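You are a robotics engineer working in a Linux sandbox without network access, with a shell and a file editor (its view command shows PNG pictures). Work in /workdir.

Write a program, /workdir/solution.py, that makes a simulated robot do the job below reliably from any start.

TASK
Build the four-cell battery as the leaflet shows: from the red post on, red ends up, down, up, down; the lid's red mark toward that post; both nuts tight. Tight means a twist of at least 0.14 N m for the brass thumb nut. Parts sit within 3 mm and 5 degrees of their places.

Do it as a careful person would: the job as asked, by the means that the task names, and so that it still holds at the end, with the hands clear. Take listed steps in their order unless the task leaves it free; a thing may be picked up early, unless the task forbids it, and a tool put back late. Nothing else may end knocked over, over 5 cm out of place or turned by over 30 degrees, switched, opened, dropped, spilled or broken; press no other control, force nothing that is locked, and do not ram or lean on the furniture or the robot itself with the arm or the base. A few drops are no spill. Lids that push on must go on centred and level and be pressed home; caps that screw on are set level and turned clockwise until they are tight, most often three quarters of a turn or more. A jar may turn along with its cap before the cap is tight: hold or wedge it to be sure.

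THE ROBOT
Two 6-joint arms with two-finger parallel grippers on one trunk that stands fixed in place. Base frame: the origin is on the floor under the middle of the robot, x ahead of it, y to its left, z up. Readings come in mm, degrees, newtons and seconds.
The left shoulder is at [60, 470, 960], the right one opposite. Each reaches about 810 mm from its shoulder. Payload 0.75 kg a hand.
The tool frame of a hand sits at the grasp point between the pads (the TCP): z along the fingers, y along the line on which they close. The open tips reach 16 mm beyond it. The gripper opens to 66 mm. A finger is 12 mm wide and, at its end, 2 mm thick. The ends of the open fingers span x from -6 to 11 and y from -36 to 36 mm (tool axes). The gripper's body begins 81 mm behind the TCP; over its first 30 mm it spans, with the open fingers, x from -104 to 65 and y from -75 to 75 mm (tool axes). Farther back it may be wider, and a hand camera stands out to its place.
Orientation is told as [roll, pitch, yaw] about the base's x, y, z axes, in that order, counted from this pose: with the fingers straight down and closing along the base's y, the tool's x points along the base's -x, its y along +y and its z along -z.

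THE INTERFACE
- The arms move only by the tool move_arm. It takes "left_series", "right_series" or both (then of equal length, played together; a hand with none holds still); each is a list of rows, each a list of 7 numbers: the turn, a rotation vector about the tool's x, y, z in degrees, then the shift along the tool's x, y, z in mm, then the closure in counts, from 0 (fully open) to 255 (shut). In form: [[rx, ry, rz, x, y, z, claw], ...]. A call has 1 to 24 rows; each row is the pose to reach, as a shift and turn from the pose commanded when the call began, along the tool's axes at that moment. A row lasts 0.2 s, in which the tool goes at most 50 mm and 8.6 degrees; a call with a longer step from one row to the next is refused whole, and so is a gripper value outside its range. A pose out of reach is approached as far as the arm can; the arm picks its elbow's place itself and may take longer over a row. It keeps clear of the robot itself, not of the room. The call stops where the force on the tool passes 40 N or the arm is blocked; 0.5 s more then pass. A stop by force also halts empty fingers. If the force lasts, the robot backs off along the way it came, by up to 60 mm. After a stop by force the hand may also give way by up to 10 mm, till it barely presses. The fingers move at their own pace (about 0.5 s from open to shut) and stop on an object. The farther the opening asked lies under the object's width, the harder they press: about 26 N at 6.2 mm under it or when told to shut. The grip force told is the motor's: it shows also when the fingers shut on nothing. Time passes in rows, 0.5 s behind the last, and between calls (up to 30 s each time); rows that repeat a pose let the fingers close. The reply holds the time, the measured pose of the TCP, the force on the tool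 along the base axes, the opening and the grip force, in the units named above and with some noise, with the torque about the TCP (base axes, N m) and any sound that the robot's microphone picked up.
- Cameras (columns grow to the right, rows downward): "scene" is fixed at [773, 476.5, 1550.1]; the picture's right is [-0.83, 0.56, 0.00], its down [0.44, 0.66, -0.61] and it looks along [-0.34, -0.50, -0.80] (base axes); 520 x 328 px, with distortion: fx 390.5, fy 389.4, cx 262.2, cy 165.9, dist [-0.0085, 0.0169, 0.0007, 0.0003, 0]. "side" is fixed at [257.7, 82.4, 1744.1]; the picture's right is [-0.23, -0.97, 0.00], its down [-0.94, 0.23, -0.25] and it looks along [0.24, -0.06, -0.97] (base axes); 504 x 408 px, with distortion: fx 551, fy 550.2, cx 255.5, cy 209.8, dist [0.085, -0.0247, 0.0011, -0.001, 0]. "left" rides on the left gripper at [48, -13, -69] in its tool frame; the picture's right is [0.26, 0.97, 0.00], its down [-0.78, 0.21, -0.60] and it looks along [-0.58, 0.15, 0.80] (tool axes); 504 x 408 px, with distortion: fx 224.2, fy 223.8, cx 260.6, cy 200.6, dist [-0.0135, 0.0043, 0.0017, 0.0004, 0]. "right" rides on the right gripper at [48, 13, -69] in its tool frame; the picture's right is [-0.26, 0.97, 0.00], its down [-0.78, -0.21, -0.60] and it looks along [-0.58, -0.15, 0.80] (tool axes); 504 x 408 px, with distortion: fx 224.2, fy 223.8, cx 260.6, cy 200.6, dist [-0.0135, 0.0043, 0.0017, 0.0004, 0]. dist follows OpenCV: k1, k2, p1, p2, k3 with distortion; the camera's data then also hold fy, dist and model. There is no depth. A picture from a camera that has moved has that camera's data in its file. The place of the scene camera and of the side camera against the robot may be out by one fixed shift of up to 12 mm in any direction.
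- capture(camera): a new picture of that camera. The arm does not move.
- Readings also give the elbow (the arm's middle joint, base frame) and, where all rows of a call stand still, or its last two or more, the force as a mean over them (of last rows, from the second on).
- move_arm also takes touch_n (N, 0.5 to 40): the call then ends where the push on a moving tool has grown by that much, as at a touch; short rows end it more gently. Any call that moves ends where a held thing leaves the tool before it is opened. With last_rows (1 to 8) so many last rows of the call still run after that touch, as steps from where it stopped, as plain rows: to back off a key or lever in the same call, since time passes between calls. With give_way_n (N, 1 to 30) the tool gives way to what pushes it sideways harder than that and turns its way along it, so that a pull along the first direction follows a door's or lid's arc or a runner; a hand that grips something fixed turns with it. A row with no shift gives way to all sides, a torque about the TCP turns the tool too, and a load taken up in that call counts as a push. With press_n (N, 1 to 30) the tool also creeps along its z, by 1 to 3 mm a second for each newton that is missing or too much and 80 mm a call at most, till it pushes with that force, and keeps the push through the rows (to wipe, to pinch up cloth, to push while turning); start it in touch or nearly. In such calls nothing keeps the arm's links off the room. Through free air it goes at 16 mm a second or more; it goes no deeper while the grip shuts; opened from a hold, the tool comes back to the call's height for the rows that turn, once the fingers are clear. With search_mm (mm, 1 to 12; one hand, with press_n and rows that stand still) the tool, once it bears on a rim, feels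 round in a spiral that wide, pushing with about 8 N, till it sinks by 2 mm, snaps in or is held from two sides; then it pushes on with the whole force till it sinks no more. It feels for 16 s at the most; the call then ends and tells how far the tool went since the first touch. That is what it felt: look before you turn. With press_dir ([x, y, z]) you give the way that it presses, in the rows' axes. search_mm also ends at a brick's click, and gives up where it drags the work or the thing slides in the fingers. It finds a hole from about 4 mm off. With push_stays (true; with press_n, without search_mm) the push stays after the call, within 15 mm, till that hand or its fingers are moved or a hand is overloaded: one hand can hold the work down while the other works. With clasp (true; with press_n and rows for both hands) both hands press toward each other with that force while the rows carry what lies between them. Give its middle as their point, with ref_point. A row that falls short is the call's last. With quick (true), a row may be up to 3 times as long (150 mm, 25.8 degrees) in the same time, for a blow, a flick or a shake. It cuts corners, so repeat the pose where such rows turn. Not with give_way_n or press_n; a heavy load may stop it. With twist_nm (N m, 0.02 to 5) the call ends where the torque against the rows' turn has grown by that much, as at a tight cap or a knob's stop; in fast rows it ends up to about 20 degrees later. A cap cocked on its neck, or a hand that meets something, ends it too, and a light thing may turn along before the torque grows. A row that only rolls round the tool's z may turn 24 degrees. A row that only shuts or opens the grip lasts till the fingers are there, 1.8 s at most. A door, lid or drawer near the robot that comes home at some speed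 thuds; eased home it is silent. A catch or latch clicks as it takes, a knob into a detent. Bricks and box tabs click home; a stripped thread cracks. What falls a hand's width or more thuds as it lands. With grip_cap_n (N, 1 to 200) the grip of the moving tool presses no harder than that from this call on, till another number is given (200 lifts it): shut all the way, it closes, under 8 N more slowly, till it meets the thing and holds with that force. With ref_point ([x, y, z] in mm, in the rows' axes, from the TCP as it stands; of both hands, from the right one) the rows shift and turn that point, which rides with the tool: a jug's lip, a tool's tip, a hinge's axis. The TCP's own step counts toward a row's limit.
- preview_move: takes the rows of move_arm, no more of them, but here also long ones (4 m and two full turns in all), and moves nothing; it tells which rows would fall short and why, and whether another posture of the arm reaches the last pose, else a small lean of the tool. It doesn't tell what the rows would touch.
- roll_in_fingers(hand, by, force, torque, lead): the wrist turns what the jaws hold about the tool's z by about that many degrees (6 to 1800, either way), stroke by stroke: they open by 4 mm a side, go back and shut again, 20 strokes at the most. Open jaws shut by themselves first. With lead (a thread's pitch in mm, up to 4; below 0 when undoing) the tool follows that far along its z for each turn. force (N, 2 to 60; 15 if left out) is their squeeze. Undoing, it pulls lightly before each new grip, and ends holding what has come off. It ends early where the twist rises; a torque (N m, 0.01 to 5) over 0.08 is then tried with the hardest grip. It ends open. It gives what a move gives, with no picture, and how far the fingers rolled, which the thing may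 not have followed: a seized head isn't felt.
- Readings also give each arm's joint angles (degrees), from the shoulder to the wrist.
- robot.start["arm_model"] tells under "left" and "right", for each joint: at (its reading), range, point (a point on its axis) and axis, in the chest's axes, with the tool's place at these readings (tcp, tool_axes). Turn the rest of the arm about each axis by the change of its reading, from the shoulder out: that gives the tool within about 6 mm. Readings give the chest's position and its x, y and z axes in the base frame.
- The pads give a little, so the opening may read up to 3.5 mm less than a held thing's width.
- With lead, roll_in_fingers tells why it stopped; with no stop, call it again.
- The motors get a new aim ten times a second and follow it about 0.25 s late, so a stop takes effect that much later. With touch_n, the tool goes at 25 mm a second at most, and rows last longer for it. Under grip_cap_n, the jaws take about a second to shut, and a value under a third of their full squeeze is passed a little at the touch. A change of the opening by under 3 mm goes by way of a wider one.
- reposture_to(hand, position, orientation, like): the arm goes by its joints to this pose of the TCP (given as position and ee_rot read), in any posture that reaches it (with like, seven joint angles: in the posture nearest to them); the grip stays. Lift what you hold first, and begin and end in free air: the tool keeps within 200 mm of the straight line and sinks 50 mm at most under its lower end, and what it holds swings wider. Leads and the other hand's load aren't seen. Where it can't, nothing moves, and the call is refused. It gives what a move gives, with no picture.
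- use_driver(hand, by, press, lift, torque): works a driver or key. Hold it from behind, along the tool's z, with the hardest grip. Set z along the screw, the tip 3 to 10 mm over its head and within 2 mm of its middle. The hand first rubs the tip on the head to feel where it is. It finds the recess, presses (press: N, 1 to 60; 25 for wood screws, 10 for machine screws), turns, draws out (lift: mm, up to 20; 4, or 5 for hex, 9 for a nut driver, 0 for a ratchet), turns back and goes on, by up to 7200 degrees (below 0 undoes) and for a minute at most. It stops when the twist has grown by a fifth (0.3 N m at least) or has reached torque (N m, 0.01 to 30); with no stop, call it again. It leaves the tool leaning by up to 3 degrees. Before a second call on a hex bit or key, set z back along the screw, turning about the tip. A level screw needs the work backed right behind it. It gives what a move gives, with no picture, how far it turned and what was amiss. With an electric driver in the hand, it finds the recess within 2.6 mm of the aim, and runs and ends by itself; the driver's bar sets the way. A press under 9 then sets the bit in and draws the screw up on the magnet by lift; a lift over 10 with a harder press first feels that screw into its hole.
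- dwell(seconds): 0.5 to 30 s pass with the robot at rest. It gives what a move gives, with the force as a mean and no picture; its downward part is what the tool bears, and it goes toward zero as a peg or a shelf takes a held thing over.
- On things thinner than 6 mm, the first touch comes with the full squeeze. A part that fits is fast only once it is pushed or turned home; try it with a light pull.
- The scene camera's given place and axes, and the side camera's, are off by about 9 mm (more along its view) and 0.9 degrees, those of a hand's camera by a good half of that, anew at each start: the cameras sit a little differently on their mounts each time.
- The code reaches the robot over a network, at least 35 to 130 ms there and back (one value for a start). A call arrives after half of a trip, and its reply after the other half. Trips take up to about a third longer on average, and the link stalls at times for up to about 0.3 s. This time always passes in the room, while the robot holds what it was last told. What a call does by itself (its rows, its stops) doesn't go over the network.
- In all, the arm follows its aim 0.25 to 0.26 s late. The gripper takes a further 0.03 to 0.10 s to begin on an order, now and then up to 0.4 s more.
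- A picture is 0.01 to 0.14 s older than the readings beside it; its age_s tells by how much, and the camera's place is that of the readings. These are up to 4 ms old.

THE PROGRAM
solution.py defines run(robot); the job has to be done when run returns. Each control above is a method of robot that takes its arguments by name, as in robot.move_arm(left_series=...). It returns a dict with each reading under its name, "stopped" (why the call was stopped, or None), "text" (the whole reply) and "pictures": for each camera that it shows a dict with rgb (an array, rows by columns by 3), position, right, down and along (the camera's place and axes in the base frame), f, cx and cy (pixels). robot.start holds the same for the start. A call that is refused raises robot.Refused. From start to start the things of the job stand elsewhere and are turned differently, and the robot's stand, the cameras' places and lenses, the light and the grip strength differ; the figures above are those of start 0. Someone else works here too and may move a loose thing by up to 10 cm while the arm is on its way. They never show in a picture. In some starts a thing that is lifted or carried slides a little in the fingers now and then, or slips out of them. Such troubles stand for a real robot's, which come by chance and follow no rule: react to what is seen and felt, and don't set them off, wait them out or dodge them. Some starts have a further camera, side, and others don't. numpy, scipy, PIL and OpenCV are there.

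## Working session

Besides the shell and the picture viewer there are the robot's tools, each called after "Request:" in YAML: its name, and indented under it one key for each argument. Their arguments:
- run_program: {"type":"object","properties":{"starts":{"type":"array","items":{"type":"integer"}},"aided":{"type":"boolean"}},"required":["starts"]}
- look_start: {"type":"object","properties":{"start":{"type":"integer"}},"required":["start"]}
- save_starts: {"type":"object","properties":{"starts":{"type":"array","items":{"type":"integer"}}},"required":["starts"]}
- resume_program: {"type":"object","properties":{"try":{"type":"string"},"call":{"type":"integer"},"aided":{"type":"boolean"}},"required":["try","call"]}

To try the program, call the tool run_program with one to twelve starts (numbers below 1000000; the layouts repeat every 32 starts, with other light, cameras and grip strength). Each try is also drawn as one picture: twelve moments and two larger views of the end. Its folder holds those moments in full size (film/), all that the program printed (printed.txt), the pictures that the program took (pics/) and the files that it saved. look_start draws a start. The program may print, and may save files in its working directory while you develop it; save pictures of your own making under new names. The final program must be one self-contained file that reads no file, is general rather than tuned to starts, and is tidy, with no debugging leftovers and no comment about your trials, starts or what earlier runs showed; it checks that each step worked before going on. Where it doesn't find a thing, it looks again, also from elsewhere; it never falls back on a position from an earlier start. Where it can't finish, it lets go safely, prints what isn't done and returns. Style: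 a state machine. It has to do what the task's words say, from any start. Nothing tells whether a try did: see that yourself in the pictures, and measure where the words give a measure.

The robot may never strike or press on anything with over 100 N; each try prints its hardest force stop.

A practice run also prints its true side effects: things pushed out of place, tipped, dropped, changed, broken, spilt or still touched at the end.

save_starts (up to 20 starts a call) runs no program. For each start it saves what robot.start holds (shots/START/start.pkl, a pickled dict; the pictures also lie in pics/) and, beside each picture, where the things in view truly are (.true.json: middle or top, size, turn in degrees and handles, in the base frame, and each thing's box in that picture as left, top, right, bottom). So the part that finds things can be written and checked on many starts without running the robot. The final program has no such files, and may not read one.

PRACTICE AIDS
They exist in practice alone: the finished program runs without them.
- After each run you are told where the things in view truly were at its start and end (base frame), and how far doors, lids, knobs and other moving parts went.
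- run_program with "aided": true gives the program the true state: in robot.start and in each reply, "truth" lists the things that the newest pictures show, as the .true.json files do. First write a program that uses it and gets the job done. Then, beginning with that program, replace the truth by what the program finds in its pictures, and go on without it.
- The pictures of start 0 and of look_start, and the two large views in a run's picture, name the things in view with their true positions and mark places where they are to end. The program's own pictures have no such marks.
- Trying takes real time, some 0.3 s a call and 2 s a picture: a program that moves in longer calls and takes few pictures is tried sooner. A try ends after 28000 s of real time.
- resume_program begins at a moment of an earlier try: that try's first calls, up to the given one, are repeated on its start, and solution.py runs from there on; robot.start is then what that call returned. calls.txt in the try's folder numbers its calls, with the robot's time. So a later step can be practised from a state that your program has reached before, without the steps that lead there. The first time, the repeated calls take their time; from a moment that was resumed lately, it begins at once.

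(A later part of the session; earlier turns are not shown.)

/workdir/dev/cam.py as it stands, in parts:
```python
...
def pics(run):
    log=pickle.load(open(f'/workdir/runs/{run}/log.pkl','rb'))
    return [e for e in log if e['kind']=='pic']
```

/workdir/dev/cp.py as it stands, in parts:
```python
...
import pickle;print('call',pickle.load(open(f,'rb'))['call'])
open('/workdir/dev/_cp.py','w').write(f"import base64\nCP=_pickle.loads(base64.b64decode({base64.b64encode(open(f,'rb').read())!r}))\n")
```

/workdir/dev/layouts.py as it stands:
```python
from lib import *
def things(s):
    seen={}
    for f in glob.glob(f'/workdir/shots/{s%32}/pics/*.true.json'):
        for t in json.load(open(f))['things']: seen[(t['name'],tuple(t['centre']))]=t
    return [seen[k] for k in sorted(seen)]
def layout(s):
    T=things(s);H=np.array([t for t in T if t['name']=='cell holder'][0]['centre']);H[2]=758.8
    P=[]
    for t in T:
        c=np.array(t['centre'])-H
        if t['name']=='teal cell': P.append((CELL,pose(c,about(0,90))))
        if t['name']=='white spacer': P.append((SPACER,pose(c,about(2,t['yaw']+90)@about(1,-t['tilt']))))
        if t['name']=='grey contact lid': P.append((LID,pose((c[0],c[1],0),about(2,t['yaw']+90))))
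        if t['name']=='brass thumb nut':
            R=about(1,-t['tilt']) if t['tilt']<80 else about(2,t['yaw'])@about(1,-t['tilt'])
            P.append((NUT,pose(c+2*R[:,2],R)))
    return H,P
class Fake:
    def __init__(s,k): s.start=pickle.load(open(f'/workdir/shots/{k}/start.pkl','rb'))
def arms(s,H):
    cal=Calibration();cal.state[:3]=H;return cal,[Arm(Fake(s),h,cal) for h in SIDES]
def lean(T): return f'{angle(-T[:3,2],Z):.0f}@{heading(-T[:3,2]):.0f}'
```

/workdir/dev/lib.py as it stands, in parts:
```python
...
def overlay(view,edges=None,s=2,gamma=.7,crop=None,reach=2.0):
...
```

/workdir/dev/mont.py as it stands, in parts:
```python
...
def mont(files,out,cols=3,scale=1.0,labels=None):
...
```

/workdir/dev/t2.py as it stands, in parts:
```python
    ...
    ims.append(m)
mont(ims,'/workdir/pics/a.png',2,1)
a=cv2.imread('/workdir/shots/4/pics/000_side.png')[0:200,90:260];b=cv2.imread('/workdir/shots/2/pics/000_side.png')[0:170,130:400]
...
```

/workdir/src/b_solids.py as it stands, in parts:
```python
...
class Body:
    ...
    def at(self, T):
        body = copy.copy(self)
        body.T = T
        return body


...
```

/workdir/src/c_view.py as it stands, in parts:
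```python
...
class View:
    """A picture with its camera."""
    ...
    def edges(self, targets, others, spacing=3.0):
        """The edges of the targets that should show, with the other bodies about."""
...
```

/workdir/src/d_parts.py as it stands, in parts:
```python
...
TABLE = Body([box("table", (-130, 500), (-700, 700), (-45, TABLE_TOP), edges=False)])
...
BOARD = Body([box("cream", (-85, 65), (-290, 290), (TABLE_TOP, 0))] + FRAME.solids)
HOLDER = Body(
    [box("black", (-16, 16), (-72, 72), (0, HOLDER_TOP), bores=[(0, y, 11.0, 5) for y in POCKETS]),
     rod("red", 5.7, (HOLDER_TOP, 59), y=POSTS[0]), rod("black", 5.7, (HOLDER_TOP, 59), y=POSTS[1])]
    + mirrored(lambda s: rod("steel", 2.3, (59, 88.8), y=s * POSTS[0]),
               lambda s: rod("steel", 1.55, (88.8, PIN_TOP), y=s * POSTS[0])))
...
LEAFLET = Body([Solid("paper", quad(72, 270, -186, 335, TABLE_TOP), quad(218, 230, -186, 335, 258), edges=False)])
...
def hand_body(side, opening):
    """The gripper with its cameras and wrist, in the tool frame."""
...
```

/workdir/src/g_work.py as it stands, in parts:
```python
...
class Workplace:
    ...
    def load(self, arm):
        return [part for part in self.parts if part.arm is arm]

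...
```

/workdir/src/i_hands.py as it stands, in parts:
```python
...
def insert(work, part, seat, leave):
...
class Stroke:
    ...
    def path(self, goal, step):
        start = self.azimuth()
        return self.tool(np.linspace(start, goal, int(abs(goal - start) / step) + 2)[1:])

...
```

Request:
run_program:
  starts: [0,3,8,11,12,16,18,20,21,22,28,31]
  aided: true

```text
start 0: the program ran to its end; ended at 87 s after 45 calls; force stops 0; side effects: none; picture: runs/030_start0/film.png
truly, at the start (base frame, mm): teal cell middle [540.0, 250.0, 769.0], turned 0.0 degrees; teal cell middle [540.0, 145.0, 769.0], turned 0.0 degrees; teal cell middle [600.0, 250.0, 769.0], turned 0.0 degrees; teal cell middle [600.0, 145.0, 769.0], turned 0.0 degrees; white spacer middle [540.0, -175.0, 763.0], turned -90.0 degrees; grey contact lid middle [653.0, -256.0, 766.0], turned 51.0 degrees; brass thumb nut middle [490.0, -132.0, 758.0], turned 54.0 degrees; brass thumb nut middle [540.0, -7.0, 766.0], turned -42.0 degrees; cell holder middle [585.0, 10.0, 807.0], turned -90.0 degrees; cream pack board middle [575.0, 10.0, 758.0], turned -90.0 degrees; roll stick middle [595.0, 402.0, 816.0], turned to -0.0 degrees (shut -25.0, open 25.0); transmitter power button middle [595.0, 450.0, 792.0], slid to -0.0 (shut 0.0, open 2.0); radio transmitter middle [618.0, 450.0, 771.0], turned -90.0 degrees; cell leaflet middle [755.0, 40.0, 883.0], turned -90.0 degrees; throttle stick middle [583.0, 498.0, 813.0], turned to -25.0 degrees (shut -25.0, open 25.0)
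truly, at the end (base frame, mm): teal cell middle [540.0, 250.0, 769.0], turned 0.0 degrees; teal cell middle [540.0, 145.0, 769.0], turned 0.0 degrees; teal cell middle [600.0, 250.0, 769.0], turned 0.0 degrees; teal cell middle [600.0, 145.0, 769.0], turned 0.0 degrees; white spacer middle [540.0, -175.0, 763.0], turned -90.0 degrees; grey contact lid middle [653.0, -256.0, 766.0], turned 51.0 degrees; brass thumb nut middle [490.0, -132.0, 758.0], turned 54.0 degrees; brass thumb nut middle [540.0, -7.0, 766.0], turned -42.0 degrees; roll stick middle [595.0, 402.0, 816.0], turned to -0.0 degrees (shut -25.0, open 25.0); transmitter power button middle [595.0, 450.0, 792.0], slid to -0.0 (shut 0.0, open 2.0); radio transmitter middle [618.0, 450.0, 771.0], turned -90.0 degrees
truly, parts that move: roll stick turns from -25 (shut) to 25 (open) degrees: -0 at the start, -0 to -0 on the way, -0 at the end; transmitter power button slides from 0 (shut) to 2 (open) mm: -0 at the start, -0 to -0 on the way, -0 at the end; throttle stick turns from -25 (shut) to 25 (open) degrees: -25 at the start, -25 to -25 on the way, -25 at the end; motor bell turns from 0 (shut) to 360 (open) degrees: 0 at the start, 0 to 0 on the way, 0 at the end; arming switch turns from -25 (shut) to 25 (open) degrees: -25 at the start, -25 to -25 on the way, -25 at the end; pliers handle turns from 0 (shut) to 35 (open) degrees: 0 at the start, 0 to 0 on the way, 0 at the end
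calls 45 cpu 10

start 3: the program ran to its end; ended at 84 s after 42 calls; force stops 0; side effects: none; picture: runs/030_start3/film.png
truly, at the start (base frame, mm): teal cell middle [390.0, 200.0, 769.0], turned 0.0 degrees; teal cell middle [390.0, 95.0, 769.0], turned 0.0 degrees; teal cell middle [450.0, 200.0, 769.0], turned 0.0 degrees; teal cell middle [450.0, 95.0, 769.0], turned 0.0 degrees; white spacer middle [390.0, -225.0, 763.0], turned -90.0 degrees; grey contact lid middle [460.0, -225.0, 774.0], turned -90.0 degrees; brass thumb nut middle [478.0, 5.0, 766.0], turned -26.0 degrees; brass thumb nut middle [340.0, -180.0, 758.0], turned 34.0 degrees; radio transmitter middle [467.0, 400.0, 771.0], turned -90.0 degrees; throttle stick middle [433.0, 448.0, 813.0], turned to -25.0 degrees (shut -25.0, open 25.0); cell holder middle [435.0, -40.0, 807.0], turned -90.0 degrees; cream pack board middle [425.0, -40.0, 758.0], turned -90.0 degrees; arming switch middle [500.0, 469.0, 806.0], turned to -25.0 degrees (shut -25.0, open 25.0); cell leaflet middle [606.0, -6.0, 883.0], turned -90.0 degrees; tare button middle [632.0, 425.0, 772.0], slid to -0.0 (shut 0.0, open 2.0); red propeller nut middle [736.0, -229.0, 947.0], turned -90.0 degrees
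truly, at the end (base frame, mm): teal cell middle [390.0, 200.0, 769.0], turned 0.0 degrees; teal cell middle [390.0, 95.0, 769.0], turned 0.0 degrees; teal cell middle [450.0, 200.0, 769.0], turned 0.0 degrees; teal cell middle [450.0, 95.0, 769.0], turned 0.0 degrees; white spacer middle [390.0, -225.0, 763.0], turned -90.0 degrees; grey contact lid middle [460.0, -225.0, 774.0], turned -90.0 degrees; brass thumb nut middle [478.0, 5.0, 766.0], turned -26.0 degrees; brass thumb nut middle [340.0, -180.0, 758.0], turned 34.0 degrees; roll stick middle [445.0, 352.0, 816.0], turned to -0.0 degrees (shut -25.0, open 25.0); transmitter power button middle [445.0, 400.0, 792.0], slid to -0.0 (shut 0.0, open 2.0); throttle stick middle [433.0, 448.0, 813.0], turned to -25.0 degrees (shut -25.0, open 25.0); radio transmitter middle [467.0, 400.0, 771.0], turned -90.0 degrees; arming switch middle [500.0, 469.0, 806.0], turned to -25.0 degrees (shut -25.0, open 25.0); cell holder middle [435.0, -40.0, 807.0], turned -90.0 degrees; cream pack board middle [425.0, -40.0, 758.0], turned -90.0 degrees; tare button middle [632.0, 425.0, 772.0], slid to -0.0 (shut 0.0, open 2.0)
truly, parts that move: throttle stick turns from -25 (shut) to 25 (open) degrees: -25 at the start, -25 to -25 on the way, -25 at the end; arming switch turns from -25 (shut) to 25 (open) degrees: -25 at the start, -25 to -25 on the way, -25 at the end; tare button slides from 0 (shut) to 2 (open) mm: -0 at the start, -0 to -0 on the way, -0 at the end; motor bell turns from 0 (shut) to 360 (open) degrees: 0 at the start, 0 to 0 on the way, 0 at the end; roll stick turns from -25 (shut) to 25 (open) degrees: -0 at the start, -0 to -0 on the way, -0 at the end; transmitter power button slides from 0 (shut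) to 2 (open) mm: -0 at the start, -0 to -0 on the way, -0 at the end
calls 42 cpu 12

start 8: the program ran to its end; ended at 93 s after 45 calls; force stops 0; side effects: none; picture: runs/030_start8/film.png
truly, at the start (base frame, mm): teal cell middle [440.0, 150.0, 769.0], turned 0.0 degrees; teal cell middle [440.0, 45.0, 769.0], turned 0.0 degrees; teal cell middle [500.0, 150.0, 769.0], turned 0.0 degrees; teal cell middle [500.0, 45.0, 769.0], turned 0.0 degrees; white spacer middle [406.0, -240.0, 763.0], turned -109.0 degrees; grey contact lid middle [510.0, -275.0, 774.0], turned -90.0 degrees; brass thumb nut middle [388.0, 133.0, 757.0], turned -13.0 degrees; brass thumb nut middle [392.0, -347.0, 760.0], turned 36.0 degrees; cell holder middle [485.0, -90.0, 807.0], turned -90.0 degrees; cream pack board middle [475.0, -90.0, 758.0], turned -90.0 degrees; cell leaflet middle [655.0, -60.0, 883.0], turned -90.0 degrees; roll stick middle [495.0, 302.0, 816.0], turned to -0.0 degrees (shut -25.0, open 25.0); transmitter power button middle [495.0, 350.0, 792.0], slid to -0.0 (shut 0.0, open 2.0); throttle stick middle [483.0, 398.0, 813.0], turned to -25.0 degrees (shut -25.0, open 25.0); radio transmitter middle [518.0, 350.0, 771.0], turned -90.0 degrees
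truly, at the end (base frame, mm): teal cell middle [440.0, 150.0, 769.0], turned 0.0 degrees; teal cell middle [440.0, 45.0, 769.0], turned 0.0 degrees; teal cell middle [500.0, 150.0, 769.0], turned 0.0 degrees; teal cell middle [500.0, 45.0, 769.0], turned 0.0 degrees; white spacer middle [406.0, -240.0, 763.0], turned -109.0 degrees; grey contact lid middle [510.0, -275.0, 774.0], turned -90.0 degrees; brass thumb nut middle [388.0, 133.0, 757.0], turned -13.0 degrees; brass thumb nut middle [392.0, -347.0, 760.0], turned 36.0 degrees; roll stick middle [495.0, 302.0, 816.0], turned to -0.0 degrees (shut -25.0, open 25.0); throttle stick middle [483.0, 398.0, 813.0], turned to -25.0 degrees (shut -25.0, open 25.0); transmitter power button middle [495.0, 350.0, 792.0], slid to -0.0 (shut 0.0, open 2.0); radio transmitter middle [518.0, 350.0, 771.0], turned -90.0 degrees; arming switch middle [550.0, 418.0, 806.0], turned to -25.0 degrees (shut -25.0, open 25.0); cell holder middle [485.0, -90.0, 807.0], turned -90.0 degrees; cream pack board middle [475.0, -90.0, 758.0], turned -90.0 degrees; tare button middle [682.0, 375.0, 772.0], slid to -0.0 (shut 0.0, open 2.0)
truly, parts that move: roll stick turns from -25 (shut) to 25 (open) degrees: -0 at the start, -0 to -0 on the way, -0 at the end; transmitter power button slides from 0 (shut) to 2 (open) mm: -0 at the start, -0 to -0 on the way, -0 at the end; throttle stick turns from -25 (shut) to 25 (open) degrees: -25 at the start, -25 to -25 on the way, -25 at the end; arming switch turns from -25 (shut) to 25 (open) degrees: -25 at the start, -25 to -25 on the way, -25 at the end; tare button slides from 0 (shut) to 2 (open) mm: -0 at the start, -0 to -0 on the way, -0 at the end; motor bell turns from 0 (shut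) to 360 (open) degrees: 0 at the start, 0 to 0 on the way, 0 at the end
calls 45 cpu 11

start 11: the program ran to its end; ended at 99 s after 46 calls; force stops 0; side effects: none; picture: runs/030_start11/film.png
truly, at the start (base frame, mm): teal cell middle [490.0, 200.0, 769.0], turned 0.0 degrees; teal cell middle [490.0, 95.0, 769.0], turned 0.0 degrees; teal cell middle [550.0, 200.0, 769.0], turned 0.0 degrees; teal cell middle [550.0, 95.0, 769.0], turned 0.0 degrees; white spacer middle [445.0, -164.0, 761.0], turned -85.0 degrees; grey contact lid middle [500.0, -311.0, 774.0], turned -156.0 degrees; brass thumb nut middle [452.0, 38.0, 766.0], turned -11.0 degrees; brass thumb nut middle [609.0, -287.0, 758.0], turned -65.0 degrees; cell holder middle [535.0, -40.0, 807.0], turned -90.0 degrees; roll stick middle [545.0, 352.0, 816.0], turned to -0.0 degrees (shut -25.0, open 25.0); cream pack board middle [525.0, -40.0, 758.0], turned -90.0 degrees; transmitter power button middle [545.0, 400.0, 792.0], slid to -0.0 (shut 0.0, open 2.0); throttle stick middle [533.0, 448.0, 813.0], turned to -25.0 degrees (shut -25.0, open 25.0); radio transmitter middle [567.0, 400.0, 771.0], turned -90.0 degrees; cell leaflet middle [705.0, -10.0, 883.0], turned -90.0 degrees; arming switch middle [600.0, 469.0, 806.0], turned to -25.0 degrees (shut -25.0, open 25.0)
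truly, at the end (base frame, mm): teal cell middle [490.0, 200.0, 769.0], turned 0.0 degrees; teal cell middle [490.0, 95.0, 769.0], turned 0.0 degrees; teal cell middle [550.0, 200.0, 769.0], turned 0.0 degrees; teal cell middle [550.0, 95.0, 769.0], turned 0.0 degrees; white spacer middle [445.0, -164.0, 761.0], turned -85.0 degrees; grey contact lid middle [500.0, -311.0, 774.0], turned -156.0 degrees; brass thumb nut middle [452.0, 38.0, 766.0], turned -11.0 degrees; brass thumb nut middle [609.0, -287.0, 758.0], turned -65.0 degrees; roll stick middle [545.0, 352.0, 816.0], turned to -0.0 degrees (shut -25.0, open 25.0); throttle stick middle [533.0, 448.0, 813.0], turned to -25.0 degrees (shut -25.0, open 25.0); transmitter power button middle [545.0, 400.0, 792.0], slid to -0.0 (shut 0.0, open 2.0); radio transmitter middle [567.0, 400.0, 771.0], turned -90.0 degrees; arming switch middle [600.0, 469.0, 806.0], turned to -25.0 degrees (shut -25.0, open 25.0); cell holder middle [535.0, -40.0, 807.0], turned -90.0 degrees; cream pack board middle [525.0, -40.0, 758.0], turned -90.0 degrees
truly, parts that move: roll stick turns from -25 (shut) to 25 (open) degrees: -0 at the start, -0 to -0 on the way, -0 at the end; transmitter power button slides from 0 (shut) to 2 (open) mm: -0 at the start, -0 to -0 on the way, -0 at the end; throttle stick turns from -25 (shut) to 25 (open) degrees: -25 at the start, -25 to -25 on the way, -25 at the end; arming switch turns from -25 (shut) to 25 (open) degrees: -25 at the start, -25 to -25 on the way, -25 at the end; motor bell turns from 0 (shut) to 360 (open) degrees: 0 at the start, 0 to 0 on the way, 0 at the end; pliers handle turns from 0 (shut) to 35 (open) degrees: 0 at the start, 0 to 0 on the way, 0 at the end
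calls 46 cpu 12

start 12: the program ran to its end; ended at 86 s after 45 calls; force stops 0; side effects: none; picture: runs/030_start12/film.png
truly, at the start (base frame, mm): teal cell middle [490.0, 250.0, 769.0], turned 0.0 degrees; teal cell middle [490.0, 145.0, 769.0], turned 0.0 degrees; teal cell middle [550.0, 250.0, 769.0], turned 0.0 degrees; teal cell middle [550.0, 145.0, 769.0], turned 0.0 degrees; white spacer middle [441.0, -53.0, 761.0], turned -103.0 degrees; grey contact lid middle [560.0, -175.0, 774.0], turned -90.0 degrees; brass thumb nut middle [517.0, -143.0, 766.0], turned -7.0 degrees; brass thumb nut middle [517.0, -272.0, 766.0], turned -83.0 degrees; roll stick middle [545.0, 402.0, 816.0], turned to -0.0 degrees (shut -25.0, open 25.0); cell holder middle [535.0, 10.0, 807.0], turned -90.0 degrees; cream pack board middle [525.0, 10.0, 758.0], turned -90.0 degrees; transmitter power button middle [545.0, 450.0, 792.0], slid to -0.0 (shut 0.0, open 2.0); radio transmitter middle [568.0, 450.0, 771.0], turned -90.0 degrees; throttle stick middle [533.0, 498.0, 813.0], turned to -25.0 degrees (shut -25.0, open 25.0); cell leaflet middle [705.0, 40.0, 883.0], turned -90.0 degrees; arming switch middle [600.0, 518.0, 806.0], turned to -25.0 degrees (shut -25.0, open 25.0)
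truly, at the end (base frame, mm): teal cell middle [490.0, 250.0, 769.0], turned 0.0 degrees; teal cell middle [490.0, 145.0, 769.0], turned 0.0 degrees; teal cell middle [550.0, 250.0, 769.0], turned 0.0 degrees; teal cell middle [550.0, 145.0, 769.0], turned 0.0 degrees; white spacer middle [441.0, -53.0, 761.0], turned -103.0 degrees; grey contact lid middle [550.0, -204.0, 774.0], turned -91.0 degrees; brass thumb nut middle [517.0, -143.0, 766.0], turned -7.0 degrees; brass thumb nut middle [517.0, -272.0, 766.0], turned -83.0 degrees; roll stick middle [545.0, 402.0, 816.0], turned to -0.0 degrees (shut -25.0, open 25.0); transmitter power button middle [545.0, 450.0, 792.0], slid to -0.0 (shut 0.0, open 2.0); throttle stick middle [533.0, 498.0, 813.0], turned to -25.0 degrees (shut -25.0, open 25.0); radio transmitter middle [568.0, 450.0, 771.0], turned -90.0 degrees; arming switch middle [600.0, 518.0, 806.0], turned to -25.0 degrees (shut -25.0, open 25.0); cell holder middle [535.0, 10.0, 807.0], turned -90.0 degrees; cream pack board middle [525.0, 10.0, 758.0], turned -90.0 degrees
truly, parts that move: roll stick turns from -25 (shut) to 25 (open) degrees: -0 at the start, -0 to -0 on the way, -0 at the end; transmitter power button slides from 0 (shut) to 2 (open) mm: -0 at the start, -0 to -0 on the way, -0 at the end; throttle stick turns from -25 (shut) to 25 (open) degrees: -25 at the start, -25 to -25 on the way, -25 at the end; arming switch turns from -25 (shut) to 25 (open) degrees: -25 at the start, -25 to -25 on the way, -25 at the end; motor bell turns from 0 (shut) to 360 (open) degrees: 0 at the start, 0 to 0 on the way, 0 at the end; pliers handle turns from 0 (shut) to 35 (open) degrees: 0 at the start, 0 to 0 on the way, 0 at the end
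calls 45 cpu 10

start 16: the program ran to its end; ended at 82 s after 43 calls; force stops 0; side effects: none; picture: runs/030_start16/film.png
truly, at the start (base frame, mm): teal cell middle [490.0, 250.0, 769.0], turned 0.0 degrees; teal cell middle [490.0, 145.0, 769.0], turned 0.0 degrees; teal cell middle [550.0, 250.0, 769.0], turned 0.0 degrees; teal cell middle [550.0, 145.0, 769.0], turned 0.0 degrees; white spacer middle [467.0, -238.0, 763.0], turned -127.0 degrees; grey contact lid middle [560.0, -175.0, 774.0], turned -90.0 degrees; brass thumb nut middle [413.0, 3.0, 757.0], turned 81.0 degrees; brass thumb nut middle [578.0, 3.0, 766.0], turned 58.0 degrees; cell holder middle [535.0, 10.0, 807.0], turned -90.0 degrees; cream pack board middle [525.0, 10.0, 758.0], turned -90.0 degrees; roll stick middle [545.0, 402.0, 816.0], turned to -0.0 degrees (shut -25.0, open 25.0); transmitter power button middle [545.0, 450.0, 792.0], slid to -0.0 (shut 0.0, open 2.0); cell leaflet middle [705.0, 40.0, 883.0], turned -90.0 degrees
truly, at the end (base frame, mm): teal cell middle [490.0, 250.0, 769.0], turned 0.0 degrees; teal cell middle [490.0, 145.0, 769.0], turned 0.0 degrees; teal cell middle [550.0, 250.0, 769.0], turned 0.0 degrees; teal cell middle [550.0, 145.0, 769.0], turned 0.0 degrees; white spacer middle [467.0, -238.0, 763.0], turned -127.0 degrees; grey contact lid middle [560.0, -175.0, 774.0], turned -90.0 degrees; brass thumb nut middle [413.0, 3.0, 757.0], turned 81.0 degrees; brass thumb nut middle [578.0, 3.0, 766.0], turned 58.0 degrees; roll stick middle [545.0, 402.0, 816.0], turned to -0.0 degrees (shut -25.0, open 25.0); throttle stick middle [533.0, 498.0, 813.0], turned to -25.0 degrees (shut -25.0, open 25.0); radio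 transmitter middle [567.0, 450.0, 771.0], turned -90.0 degrees; arming switch middle [600.0, 519.0, 806.0], turned to -25.0 degrees (shut -25.0, open 25.0); cell holder middle [535.0, 10.0, 807.0], turned -90.0 degrees; cream pack board middle [525.0, 10.0, 758.0], turned -90.0 degrees
truly, parts that move: roll stick turns from -25 (shut) to 25 (open) degrees: -0 at the start, -0 to -0 on the way, -0 at the end; transmitter power button slides from 0 (shut) to 2 (open) mm: -0 at the start, -0 to -0 on the way, -0 at the end; throttle stick turns from -25 (shut) to 25 (open) degrees: -25 at the start, -25 to -25 on the way, -25 at the end; arming switch turns from -25 (shut) to 25 (open) degrees: -25 at the start, -25 to -25 on the way, -25 at the end; tare button slides from 0 (shut) to 2 (open) mm: -0 at the start, -0 to -0 on the way, -0 at the end; motor bell turns from 0 (shut) to 360 (open) degrees: 0 at the start, 0 to 0 on the way, 0 at the end; pliers handle turns from 0 (shut) to 35 (open) degrees: 0 at the start, 0 to 0 on the way, 0 at the end
calls 43 cpu 11

start 18: the program ran to its end; ended at 97 s after 45 calls; force stops 0; side effects: none; picture: runs/030_start18/film.png
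truly, at the start (base frame, mm): teal cell middle [540.0, 250.0, 769.0], turned 0.0 degrees; teal cell middle [540.0, 145.0, 769.0], turned 0.0 degrees; teal cell middle [600.0, 250.0, 769.0], turned 0.0 degrees; teal cell middle [600.0, 145.0, 769.0], turned 0.0 degrees; white spacer middle [510.0, -176.0, 763.0], turned 73.0 degrees; grey contact lid middle [669.0, -296.0, 765.0], turned -109.0 degrees; brass thumb nut middle [492.0, 130.0, 760.0], turned -102.0 degrees; brass thumb nut middle [527.0, 67.0, 766.0], turned 59.0 degrees; cell holder middle [585.0, 10.0, 807.0], turned -90.0 degrees; cream pack board middle [575.0, 10.0, 758.0], turned -90.0 degrees; roll stick middle [595.0, 402.0, 816.0], turned to -0.0 degrees (shut -25.0, open 25.0); transmitter power button middle [595.0, 450.0, 792.0], slid to -0.0 (shut 0.0, open 2.0); radio transmitter middle [618.0, 450.0, 771.0], turned -90.0 degrees; throttle stick middle [583.0, 498.0, 813.0], turned to -25.0 degrees (shut -25.0, open 25.0); cell leaflet middle [755.0, 40.0, 883.0], turned -90.0 degrees
truly, at the end (base frame, mm): teal cell middle [540.0, 250.0, 769.0], turned 0.0 degrees; teal cell middle [540.0, 145.0, 769.0], turned 0.0 degrees; teal cell middle [600.0, 250.0, 769.0], turned 0.0 degrees; teal cell middle [600.0, 145.0, 769.0], turned 0.0 degrees; white spacer middle [510.0, -176.0, 763.0], turned 73.0 degrees; grey contact lid middle [669.0, -296.0, 765.0], turned -109.0 degrees; brass thumb nut middle [492.0, 130.0, 760.0], turned -102.0 degrees; brass thumb nut middle [527.0, 67.0, 766.0], turned 59.0 degrees; roll stick middle [595.0, 402.0, 816.0], turned to -0.0 degrees (shut -25.0, open 25.0); transmitter power button middle [595.0, 450.0, 792.0], slid to -0.0 (shut 0.0,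 open 2.0); throttle stick middle [583.0, 498.0, 813.0], turned to -25.0 degrees (shut -25.0, open 25.0); radio transmitter middle [618.0, 450.0, 771.0], turned -90.0 degrees; arming switch middle [650.0, 518.0, 806.0], turned to -25.0 degrees (shut -25.0, open 25.0)
truly, parts that move: roll stick turns from -25 (shut) to 25 (open) degrees: -0 at the start, -0 to -0 on the way, -0 at the end; transmitter power button slides from 0 (shut) to 2 (open) mm: -0 at the start, -0 to -0 on the way, -0 at the end; throttle stick turns from -25 (shut) to 25 (open) degrees: -25 at the start, -25 to -25 on the way, -25 at the end; arming switch turns from -25 (shut) to 25 (open) degrees: -25 at the start, -25 to -25 on the way, -25 at the end; top parts cabinet drawer slides from 0 (shut) to 315 (open) mm: 0 at the start, 0 to 0 on the way, 0 at the end; motor bell turns from 0 (shut) to 360 (open) degrees: 0 at the start, 0 to 0 on the way, 0 at the end; pliers handle turns from 0 (shut) to 35 (open) degrees: 0 at the start, 0 to 0 on the way, 0 at the end
calls 45 cpu 12

start 20: the program ran to its end; ended at 97 s after 45 calls; force stops 0; side effects: none; picture: runs/030_start20/film.png
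truly, at the start (base frame, mm): teal cell middle [440.0, 150.0, 769.0], turned 0.0 degrees; teal cell middle [440.0, 45.0, 769.0], turned 0.0 degrees; teal cell middle [500.0, 150.0, 769.0], turned 0.0 degrees; teal cell middle [500.0, 45.0, 769.0], turned 0.0 degrees; white spacer middle [458.0, -343.0, 763.0], turned -85.0 degrees; grey contact lid middle [510.0, -275.0, 774.0], turned -90.0 degrees; brass thumb nut middle [367.0, 33.0, 757.0], turned 58.0 degrees; brass thumb nut middle [393.0, -92.0, 758.0], turned 153.0 degrees; cell holder middle [485.0, -90.0, 807.0], turned -90.0 degrees; cream pack board middle [475.0, -90.0, 758.0], turned -90.0 degrees; roll stick middle [495.0, 302.0, 816.0], turned to -0.0 degrees (shut -25.0, open 25.0); cell leaflet middle [655.0, -60.0, 883.0], turned -90.0 degrees; transmitter power button middle [495.0, 350.0, 792.0], slid to -0.0 (shut 0.0, open 2.0); throttle stick middle [483.0, 398.0, 813.0], turned to -25.0 degrees (shut -25.0, open 25.0); radio transmitter middle [518.0, 350.0, 771.0], turned -90.0 degrees; arming switch middle [550.0, 418.0, 806.0], turned to -25.0 degrees (shut -25.0, open 25.0)
truly, at the end (base frame, mm): teal cell middle [440.0, 150.0, 769.0], turned 0.0 degrees; teal cell middle [440.0, 45.0, 769.0], turned 0.0 degrees; teal cell middle [500.0, 150.0, 769.0], turned 0.0 degrees; teal cell middle [500.0, 45.0, 769.0], turned 0.0 degrees; white spacer middle [458.0, -343.0, 763.0], turned -85.0 degrees; grey contact lid middle [510.0, -275.0, 774.0], turned -90.0 degrees; brass thumb nut middle [367.0, 33.0, 757.0], turned 58.0 degrees; brass thumb nut middle [393.0, -92.0, 758.0], turned 153.0 degrees; roll stick middle [495.0, 302.0, 816.0], turned to -0.0 degrees (shut -25.0, open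 25.0); throttle stick middle [483.0, 398.0, 813.0], turned to -25.0 degrees (shut -25.0, open 25.0); transmitter power button middle [495.0, 350.0, 792.0], slid to -0.0 (shut 0.0, open 2.0); radio transmitter middle [518.0, 350.0, 771.0], turned -90.0 degrees; arming switch middle [550.0, 418.0, 806.0], turned to -25.0 degrees (shut -25.0, open 25.0); cell holder middle [485.0, -90.0, 807.0], turned -90.0 degrees; cream pack board middle [475.0, -90.0, 758.0], turned -90.0 degrees; tare button middle [682.0, 375.0, 772.0], slid to -0.0 (shut 0.0, open 2.0)
truly, parts that move: roll stick turns from -25 (shut) to 25 (open) degrees: -0 at the start, -0 to -0 on the way, -0 at the end; transmitter power button slides from 0 (shut) to 2 (open) mm: -0 at the start, -0 to -0 on the way, -0 at the end; throttle stick turns from -25 (shut) to 25 (open) degrees: -25 at the start, -25 to -25 on the way, -25 at the end; arming switch turns from -25 (shut) to 25 (open) degrees: -25 at the start, -25 to -25 on the way, -25 at the end; tare button slides from 0 (shut) to 2 (open) mm: -0 at the start, -0 to -0 on the way, -0 at the end; motor bell turns from 0 (shut) to 360 (open) degrees: 0 at the start, 0 to 0 on the way, 0 at the end; top parts cabinet drawer slides from 0 (shut) to 315 (open) mm: 0 at the start, 0 to 0 on the way, 0 at the end
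calls 45 cpu 11

start 21: the program ran to its end; ended at 93 s after 47 calls; force stops 0; side effects: none; picture: runs/030_start21/film.png
truly, at the start (base frame, mm): teal cell middle [490.0, 250.0, 769.0], turned 0.0 degrees; teal cell middle [490.0, 145.0, 769.0], turned 0.0 degrees; teal cell middle [550.0, 250.0, 769.0], turned 0.0 degrees; teal cell middle [550.0, 145.0, 769.0], turned 0.0 degrees; white spacer middle [511.0, -257.0, 763.0], turned 91.0 degrees; grey contact lid middle [446.0, -247.0, 770.0], turned 94.0 degrees; brass thumb nut middle [422.0, -128.0, 757.0], turned -179.0 degrees; brass thumb nut middle [587.0, -268.0, 766.0], turned 14.0 degrees; roll stick middle [545.0, 402.0, 816.0], turned to -0.0 degrees (shut -25.0, open 25.0); cell holder middle [535.0, 10.0, 807.0], turned -90.0 degrees; cream pack board middle [525.0, 10.0, 758.0], turned -90.0 degrees; transmitter power button middle [545.0, 450.0, 792.0], slid to -0.0 (shut 0.0, open 2.0); radio transmitter middle [568.0, 450.0, 771.0], turned -90.0 degrees; throttle stick middle [533.0, 498.0, 813.0], turned to -25.0 degrees (shut -25.0, open 25.0); cell leaflet middle [705.0, 40.0, 883.0], turned -90.0 degrees
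truly, at the end (base frame, mm): teal cell middle [490.0, 250.0, 769.0], turned 0.0 degrees; teal cell middle [490.0, 145.0, 769.0], turned 0.0 degrees; teal cell middle [550.0, 250.0, 769.0], turned 0.0 degrees; teal cell middle [550.0, 145.0, 769.0], turned 0.0 degrees; white spacer middle [511.0, -257.0, 763.0], turned 91.0 degrees; grey contact lid middle [446.0, -247.0, 770.0], turned 94.0 degrees; brass thumb nut middle [422.0, -128.0, 757.0], turned -179.0 degrees; brass thumb nut middle [587.0, -268.0, 766.0], turned 14.0 degrees; roll stick middle [545.0, 402.0, 816.0], turned to -0.0 degrees (shut -25.0, open 25.0); transmitter power button middle [545.0, 450.0, 792.0], slid to -0.0 (shut 0.0, open 2.0); throttle stick middle [533.0, 498.0, 813.0], turned to -25.0 degrees (shut -25.0, open 25.0); radio transmitter middle [568.0, 450.0, 771.0], turned -90.0 degrees; arming switch middle [600.0, 518.0, 806.0], turned to -25.0 degrees (shut -25.0, open 25.0); cell holder middle [535.0, 10.0, 807.0], turned -90.0 degrees; cream pack board middle [525.0, 10.0, 758.0], turned -90.0 degrees
truly, parts that move: roll stick turns from -25 (shut) to 25 (open) degrees: -0 at the start, -0 to -0 on the way, -0 at the end; transmitter power button slides from 0 (shut) to 2 (open) mm: -0 at the start, -0 to -0 on the way, -0 at the end; throttle stick turns from -25 (shut) to 25 (open) degrees: -25 at the start, -25 to -25 on the way, -25 at the end; arming switch turns from -25 (shut) to 25 (open) degrees: -25 at the start, -25 to -25 on the way, -25 at the end; top parts cabinet drawer slides from 0 (shut) to 315 (open) mm: 0 at the start, 0 to 0 on the way, 0 at the end; motor bell turns from 0 (shut) to 360 (open) degrees: 0 at the start, 0 to 0 on the way, 0 at the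 end; pliers handle turns from 0 (shut) to 35 (open) degrees: 0 at the start, 0 to 0 on the way, 0 at the end
calls 47 cpu 11

start 22: the program ran to its end; ended at 91 s after 45 calls; force stops 0; side effects: none; picture: runs/030_start22/film.png
truly, at the start (base frame, mm): teal cell middle [390.0, 250.0, 769.0], turned 0.0 degrees; teal cell middle [390.0, 145.0, 769.0], turned 0.0 degrees; teal cell middle [450.0, 250.0, 769.0], turned 0.0 degrees; teal cell middle [450.0, 145.0, 769.0], turned 0.0 degrees; white spacer middle [385.0, -259.0, 763.0], turned -70.0 degrees; grey contact lid middle [460.0, -175.0, 774.0], turned -90.0 degrees; brass thumb nut middle [336.0, 159.0, 760.0], turned 97.0 degrees; brass thumb nut middle [374.0, 28.0, 766.0], turned -13.0 degrees; cell holder middle [435.0, 10.0, 807.0], turned -90.0 degrees; cream pack board middle [425.0, 10.0, 758.0], turned -90.0 degrees; roll stick middle [445.0, 402.0, 816.0], turned to -0.0 degrees (shut -25.0, open 25.0); cell leaflet middle [605.0, 40.0, 883.0], turned -90.0 degrees; transmitter power button middle [445.0, 450.0, 792.0], slid to -0.0 (shut 0.0, open 2.0); radio transmitter middle [468.0, 450.0, 771.0], turned -90.0 degrees; red propeller nut middle [736.0, -180.0, 947.0], turned -90.0 degrees; throttle stick middle [433.0, 498.0, 813.0], turned to -25.0 degrees (shut -25.0, open 25.0)
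truly, at the end (base frame, mm): teal cell middle [390.0, 250.0, 769.0], turned 0.0 degrees; teal cell middle [390.0, 145.0, 769.0], turned 0.0 degrees; teal cell middle [450.0, 250.0, 769.0], turned 0.0 degrees; teal cell middle [450.0, 145.0, 769.0], turned 0.0 degrees; white spacer middle [385.0, -259.0, 763.0], turned -70.0 degrees; grey contact lid middle [460.0, -175.0, 774.0], turned -90.0 degrees; brass thumb nut middle [336.0, 159.0, 760.0], turned 97.0 degrees; brass thumb nut middle [374.0, 28.0, 766.0], turned -13.0 degrees; roll stick middle [445.0, 402.0, 816.0], turned to -0.0 degrees (shut -25.0, open 25.0); transmitter power button middle [445.0, 450.0, 792.0], slid to -0.0 (shut 0.0, open 2.0); throttle stick middle [433.0, 498.0, 813.0], turned to -25.0 degrees (shut -25.0, open 25.0); radio transmitter middle [468.0, 450.0, 771.0], turned -90.0 degrees; arming switch middle [500.0, 518.0, 806.0], turned to -25.0 degrees (shut -25.0, open 25.0); cell holder middle [435.0, 10.0, 807.0], turned -90.0 degrees; cream pack board middle [425.0, 10.0, 758.0], turned -90.0 degrees; cell leaflet middle [605.0, 40.0, 883.0], turned -90.0 degrees
truly, parts that move: roll stick turns from -25 (shut) to 25 (open) degrees: -0 at the start, -0 to -0 on the way, -0 at the end; transmitter power button slides from 0 (shut) to 2 (open) mm: -0 at the start, -0 to -0 on the way, -0 at the end; throttle stick turns from -25 (shut) to 25 (open) degrees: -25 at the start, -25 to -25 on the way, -25 at the end; arming switch turns from -25 (shut) to 25 (open) degrees: -25 at the start, -25 to -25 on the way, -25 at the end; motor bell turns from 0 (shut) to 360 (open) degrees: 0 at the start, 0 to 0 on the way, 0 at the end; pliers handle turns from 0 (shut) to 35 (open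) degrees: 0 at the start, 0 to 0 on the way, 0 at the end; top parts cabinet drawer slides from 0 (shut) to 315 (open) mm: 0 at the start, 0 to 0 on the way, 0 at the end
calls 45 cpu 11

start 28: the program ran to its end; ended at 96 s after 46 calls; force stops 0; side effects: none; picture: runs/030_start28/film.png
truly, at the start (base frame, mm): teal cell middle [440.0, 250.0, 769.0], turned 0.0 degrees; teal cell middle [440.0, 145.0, 769.0], turned 0.0 degrees; teal cell middle [500.0, 250.0, 769.0], turned 0.0 degrees; teal cell middle [500.0, 145.0, 769.0], turned 0.0 degrees; white spacer middle [440.0, -175.0, 763.0], turned -90.0 degrees; grey contact lid middle [510.0, -175.0, 774.0], turned -90.0 degrees; brass thumb nut middle [388.0, 142.0, 760.0], turned -89.0 degrees; brass thumb nut middle [372.0, -205.0, 757.0], turned -41.0 degrees; cell holder middle [485.0, 10.0, 807.0], turned -90.0 degrees; cream pack board middle [475.0, 10.0, 758.0], turned -90.0 degrees; roll stick middle [495.0, 402.0, 816.0], turned to -0.0 degrees (shut -25.0, open 25.0); cell leaflet middle [655.0, 40.0, 883.0], turned -90.0 degrees; transmitter power button middle [495.0, 450.0, 792.0], slid to -0.0 (shut 0.0, open 2.0); radio transmitter middle [518.0, 450.0, 771.0], turned -90.0 degrees
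truly, at the end (base frame, mm): teal cell middle [440.0, 250.0, 769.0], turned 0.0 degrees; teal cell middle [440.0, 145.0, 769.0], turned 0.0 degrees; teal cell middle [500.0, 250.0, 769.0], turned 0.0 degrees; teal cell middle [500.0, 145.0, 769.0], turned 0.0 degrees; white spacer middle [440.0, -175.0, 763.0], turned -90.0 degrees; grey contact lid middle [510.0, -175.0, 774.0], turned -90.0 degrees; brass thumb nut middle [388.0, 142.0, 760.0], turned -89.0 degrees; brass thumb nut middle [372.0, -205.0, 757.0], turned -41.0 degrees; roll stick middle [495.0, 402.0, 816.0], turned to -0.0 degrees (shut -25.0, open 25.0); transmitter power button middle [495.0, 450.0, 792.0], slid to -0.0 (shut 0.0, open 2.0); throttle stick middle [483.0, 498.0, 813.0], turned to -25.0 degrees (shut -25.0, open 25.0); radio transmitter middle [518.0, 450.0, 771.0], turned -90.0 degrees; arming switch middle [550.0, 518.0, 806.0], turned to -25.0 degrees (shut -25.0, open 25.0); cell holder middle [485.0, 10.0, 807.0], turned -90.0 degrees; cream pack board middle [475.0, 10.0, 758.0], turned -90.0 degrees; cell leaflet middle [655.0, 40.0, 883.0], turned -90.0 degrees
truly, parts that move: roll stick turns from -25 (shut) to 25 (open) degrees: -0 at the start, -0 to -0 on the way, -0 at the end; transmitter power button slides from 0 (shut) to 2 (open) mm: -0 at the start, -0 to -0 on the way, -0 at the end; throttle stick turns from -25 (shut) to 25 (open) degrees: -25 at the start, -25 to -25 on the way, -25 at the end; arming switch turns from -25 (shut) to 25 (open) degrees: -25 at the start, -25 to -25 on the way, -25 at the end; tare button slides from 0 (shut) to 2 (open) mm: -0 at the start, -0 to -0 on the way, -0 at the end; motor bell turns from 0 (shut) to 360 (open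) degrees: 0 at the start, 0 to 0 on the way, 0 at the end
calls 46 cpu 11

start 31: the program ran to its end; ended at 89 s after 45 calls; force stops 0; side effects: none; picture: runs/030_start31/film.png
truly, at the start (base frame, mm): teal cell middle [490.0, 100.0, 769.0], turned 0.0 degrees; teal cell middle [490.0, -5.0, 769.0], turned 0.0 degrees; teal cell middle [550.0, 100.0, 769.0], turned 0.0 degrees; teal cell middle [550.0, -5.0, 769.0], turned 0.0 degrees; white spacer middle [490.0, -325.0, 763.0], turned -90.0 degrees; grey contact lid middle [560.0, -325.0, 774.0], turned -90.0 degrees; brass thumb nut middle [438.0, 45.0, 759.0], turned -79.0 degrees; brass thumb nut middle [416.0, 5.0, 757.0], turned 101.0 degrees; cell holder middle [535.0, -140.0, 807.0], turned -90.0 degrees; cream pack board middle [525.0, -140.0, 758.0], turned -90.0 degrees; roll stick middle [545.0, 252.0, 816.0], turned to -0.0 degrees (shut -25.0, open 25.0); cell leaflet middle [705.0, -110.0, 883.0], turned -90.0 degrees; transmitter power button middle [545.0, 300.0, 792.0], slid to -0.0 (shut 0.0, open 2.0); throttle stick middle [533.0, 348.0, 813.0], turned to -25.0 degrees (shut -25.0, open 25.0); radio transmitter middle [567.0, 300.0, 771.0], turned -90.0 degrees; arming switch middle [600.0, 369.0, 806.0], turned to -25.0 degrees (shut -25.0, open 25.0)
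truly, at the end (base frame, mm): teal cell middle [490.0, 100.0, 769.0], turned 0.0 degrees; teal cell middle [490.0, -5.0, 769.0], turned 0.0 degrees; teal cell middle [550.0, 100.0, 769.0], turned 0.0 degrees; teal cell middle [550.0, -5.0, 769.0], turned 0.0 degrees; white spacer middle [490.0, -325.0, 763.0], turned -90.0 degrees; grey contact lid middle [560.0, -325.0, 774.0], turned -90.0 degrees; brass thumb nut middle [438.0, 45.0, 759.0], turned -79.0 degrees; brass thumb nut middle [416.0, 5.0, 757.0], turned 101.0 degrees; roll stick middle [545.0, 252.0, 816.0], turned to -0.0 degrees (shut -25.0, open 25.0); transmitter power button middle [545.0, 300.0, 792.0], slid to -0.0 (shut 0.0, open 2.0); radio transmitter middle [567.0, 300.0, 771.0], turned -90.0 degrees; arming switch middle [600.0, 369.0, 806.0], turned to -25.0 degrees (shut -25.0, open 25.0); cell holder middle [535.0, -140.0, 807.0], turned -90.0 degrees; cream pack board middle [525.0, -140.0, 758.0], turned -90.0 degrees
truly, parts that move: roll stick turns from -25 (shut) to 25 (open) degrees: -0 at the start, -0 to -0 on the way, -0 at the end; transmitter power button slides from 0 (shut) to 2 (open) mm: -0 at the start, -0 to -0 on the way, -0 at the end; throttle stick turns from -25 (shut) to 25 (open) degrees: -25 at the start, -25 to -25 on the way, -25 at the end; arming switch turns from -25 (shut) to 25 (open) degrees: -25 at the start, -25 to -25 on the way, -25 at the end; tare button slides from 0 (shut) to 2 (open) mm: -0 at the start, -0 to -0 on the way, -0 at the end; motor bell turns from 0 (shut) to 360 (open) degrees: 0 at the start, 0 to 0 on the way, 0 at the end; top parts cabinet drawer slides from 0 (shut) to 315 (open) mm: 0 at the start, 0 to 0 on the way,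 0 at the end
calls 45 cpu 10
```

```bash
cd /workdir; for s in 0 3 8 11 12 16 18 20 21 22 28 31; do echo -n "$s: "; head -4 runs/030_start$s/out.txt | awk '{printf "%s:%s ", $1,$2}'; tail -n +5 runs/030_start$s/out.txt | awk '{printf "%s ", $3}'; tail -1 runs/030_start$s/out.txt | cut -d'[' -f2; done
cat > dev/views.py <<'E'
from layouts import *
def views(s,run='030'):
    d=f'/workdir/runs/{run}_start{s}';log=pickle.load(open(d+'/log.pkl','rb'));files={c:sorted(glob.glob(f'{d}/pics/*_{c}.png')) for c in('left','right','scene','side')};used=dict.fromkeys(files,0);pics={}
    for n,e in enumerate(log):
        for c,p in (e[2].get('pictures') or {}).items(): pics[n,c]=(p,files[c][used[c]]);used[c]+=1
    out=[]
    for r in pickle.load(open(d+'/views.pkl','rb')):
        p,f=pics[r['call'],r['cam']];v=View(dict(p,rgb=cv2.imread(f)[...,::-1].copy()));v.T,v.covariance,v.tag,v.cam,v.share=r['T'],r['cov'],r['tag'],r['cam'],r['share']
        v.hands=[hand_body(a,round(2*o)/2).at(T) for a,o,T in r['hands']];out.append(v)
    return out
STARTS=[0,3,8,11,12,16,18,20,21,22,28,31]
E
python3 - <<'E'
import sys;sys.path.insert(0,'/workdir/dev')
from views import *
V=views(11)[:6]
mont([overlay(v,v.edges([HOLDER,BOARD],[TABLE,LEAFLET]+v.hands),s=1) for v in V],'/workdir/pics/a.png',3,1,[v.tag+v.cam for v in V])
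E
```

```text
0: left:True right:True side:True scene:True 0.61 0.83 0.41 0.62 0.61 0.72 0.66 0.82 0.00 0.75 0.88 0.78 0.81  0.94  1.91 -1.8   0.25]
3: left:False right:False side:True scene:True 0.52 0.76 1.00 0.59 0.79 0.57 0.60 0.49 0.69 0.03 0.03 0.49 0.55  2.91 -6.82 -0.31 -1.08]
8: left:False right:False side:True scene:True 0.67 0.65 0.92 0.68 0.69 0.77 0.74 0.44 0.61 0.68 0.57 0.61 0.00 -1.22  5.39 -4.52  0.75]
11: left:False right:True side:True scene:True 0.61 0.83 0.38 0.63 0.73 0.79 0.80 0.81 0.14 0.81 0.84 0.00 0.00 -1.17 -3.73  0.04 -0.17]
12: left:False right:False side:True scene:True 0.68 0.73 0.68 0.59 0.74 0.58 0.61 0.74 0.64 0.64 0.00 0.00 0.00  6.41  3.89 -2.45  0.22]
16: left:False right:False side:True scene:True 0.62 0.69 0.71 0.49 0.73 0.63 0.77 0.81 0.76 0.81 0.81 0.83 0.76 -4.53 -0.69  1.26  0.02]
18: left:True right:True side:True scene:False 0.73 0.77 0.62 0.44 0.77 1.00 0.60 0.79 0.69 0.82 0.82 0.90 0.86  3.52  3.1  -1.67  0.49]
20: left:False right:True side:True scene:True 0.75 0.79 0.58 0.71 0.69 0.80 0.81 0.65 0.65 0.81 0.88 0.84 0.89 1.16 2.93 1.25 0.52]
21: left:True right:False side:True scene:False 0.69 0.84 0.62 0.54 0.72 0.61 0.79 0.82 0.54 0.72 0.54 0.00 0.86 -1.33  0.62  0.81 -0.08]
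22: left:False right:False side:True scene:True 0.83 0.74 0.70 0.69 0.69 0.79 0.85 0.86 0.84 0.80 0.75 0.87 0.87 -4.73  4.63 -0.3   0.67]
28: left:False right:False side:True scene:True 0.58 0.70 0.70 0.63 0.70 0.49 0.82 0.77 0.69 0.74 0.92 0.64 0.68 -2.88  2.68 -0.26  0.05]
31: left:False right:True side:True scene:True 0.71 0.80 0.55 0.61 0.69 0.78 0.72 0.70 0.61 0.76 0.86 0.73 0.77 -0.09 -0.55 -2.14  0.04]
```

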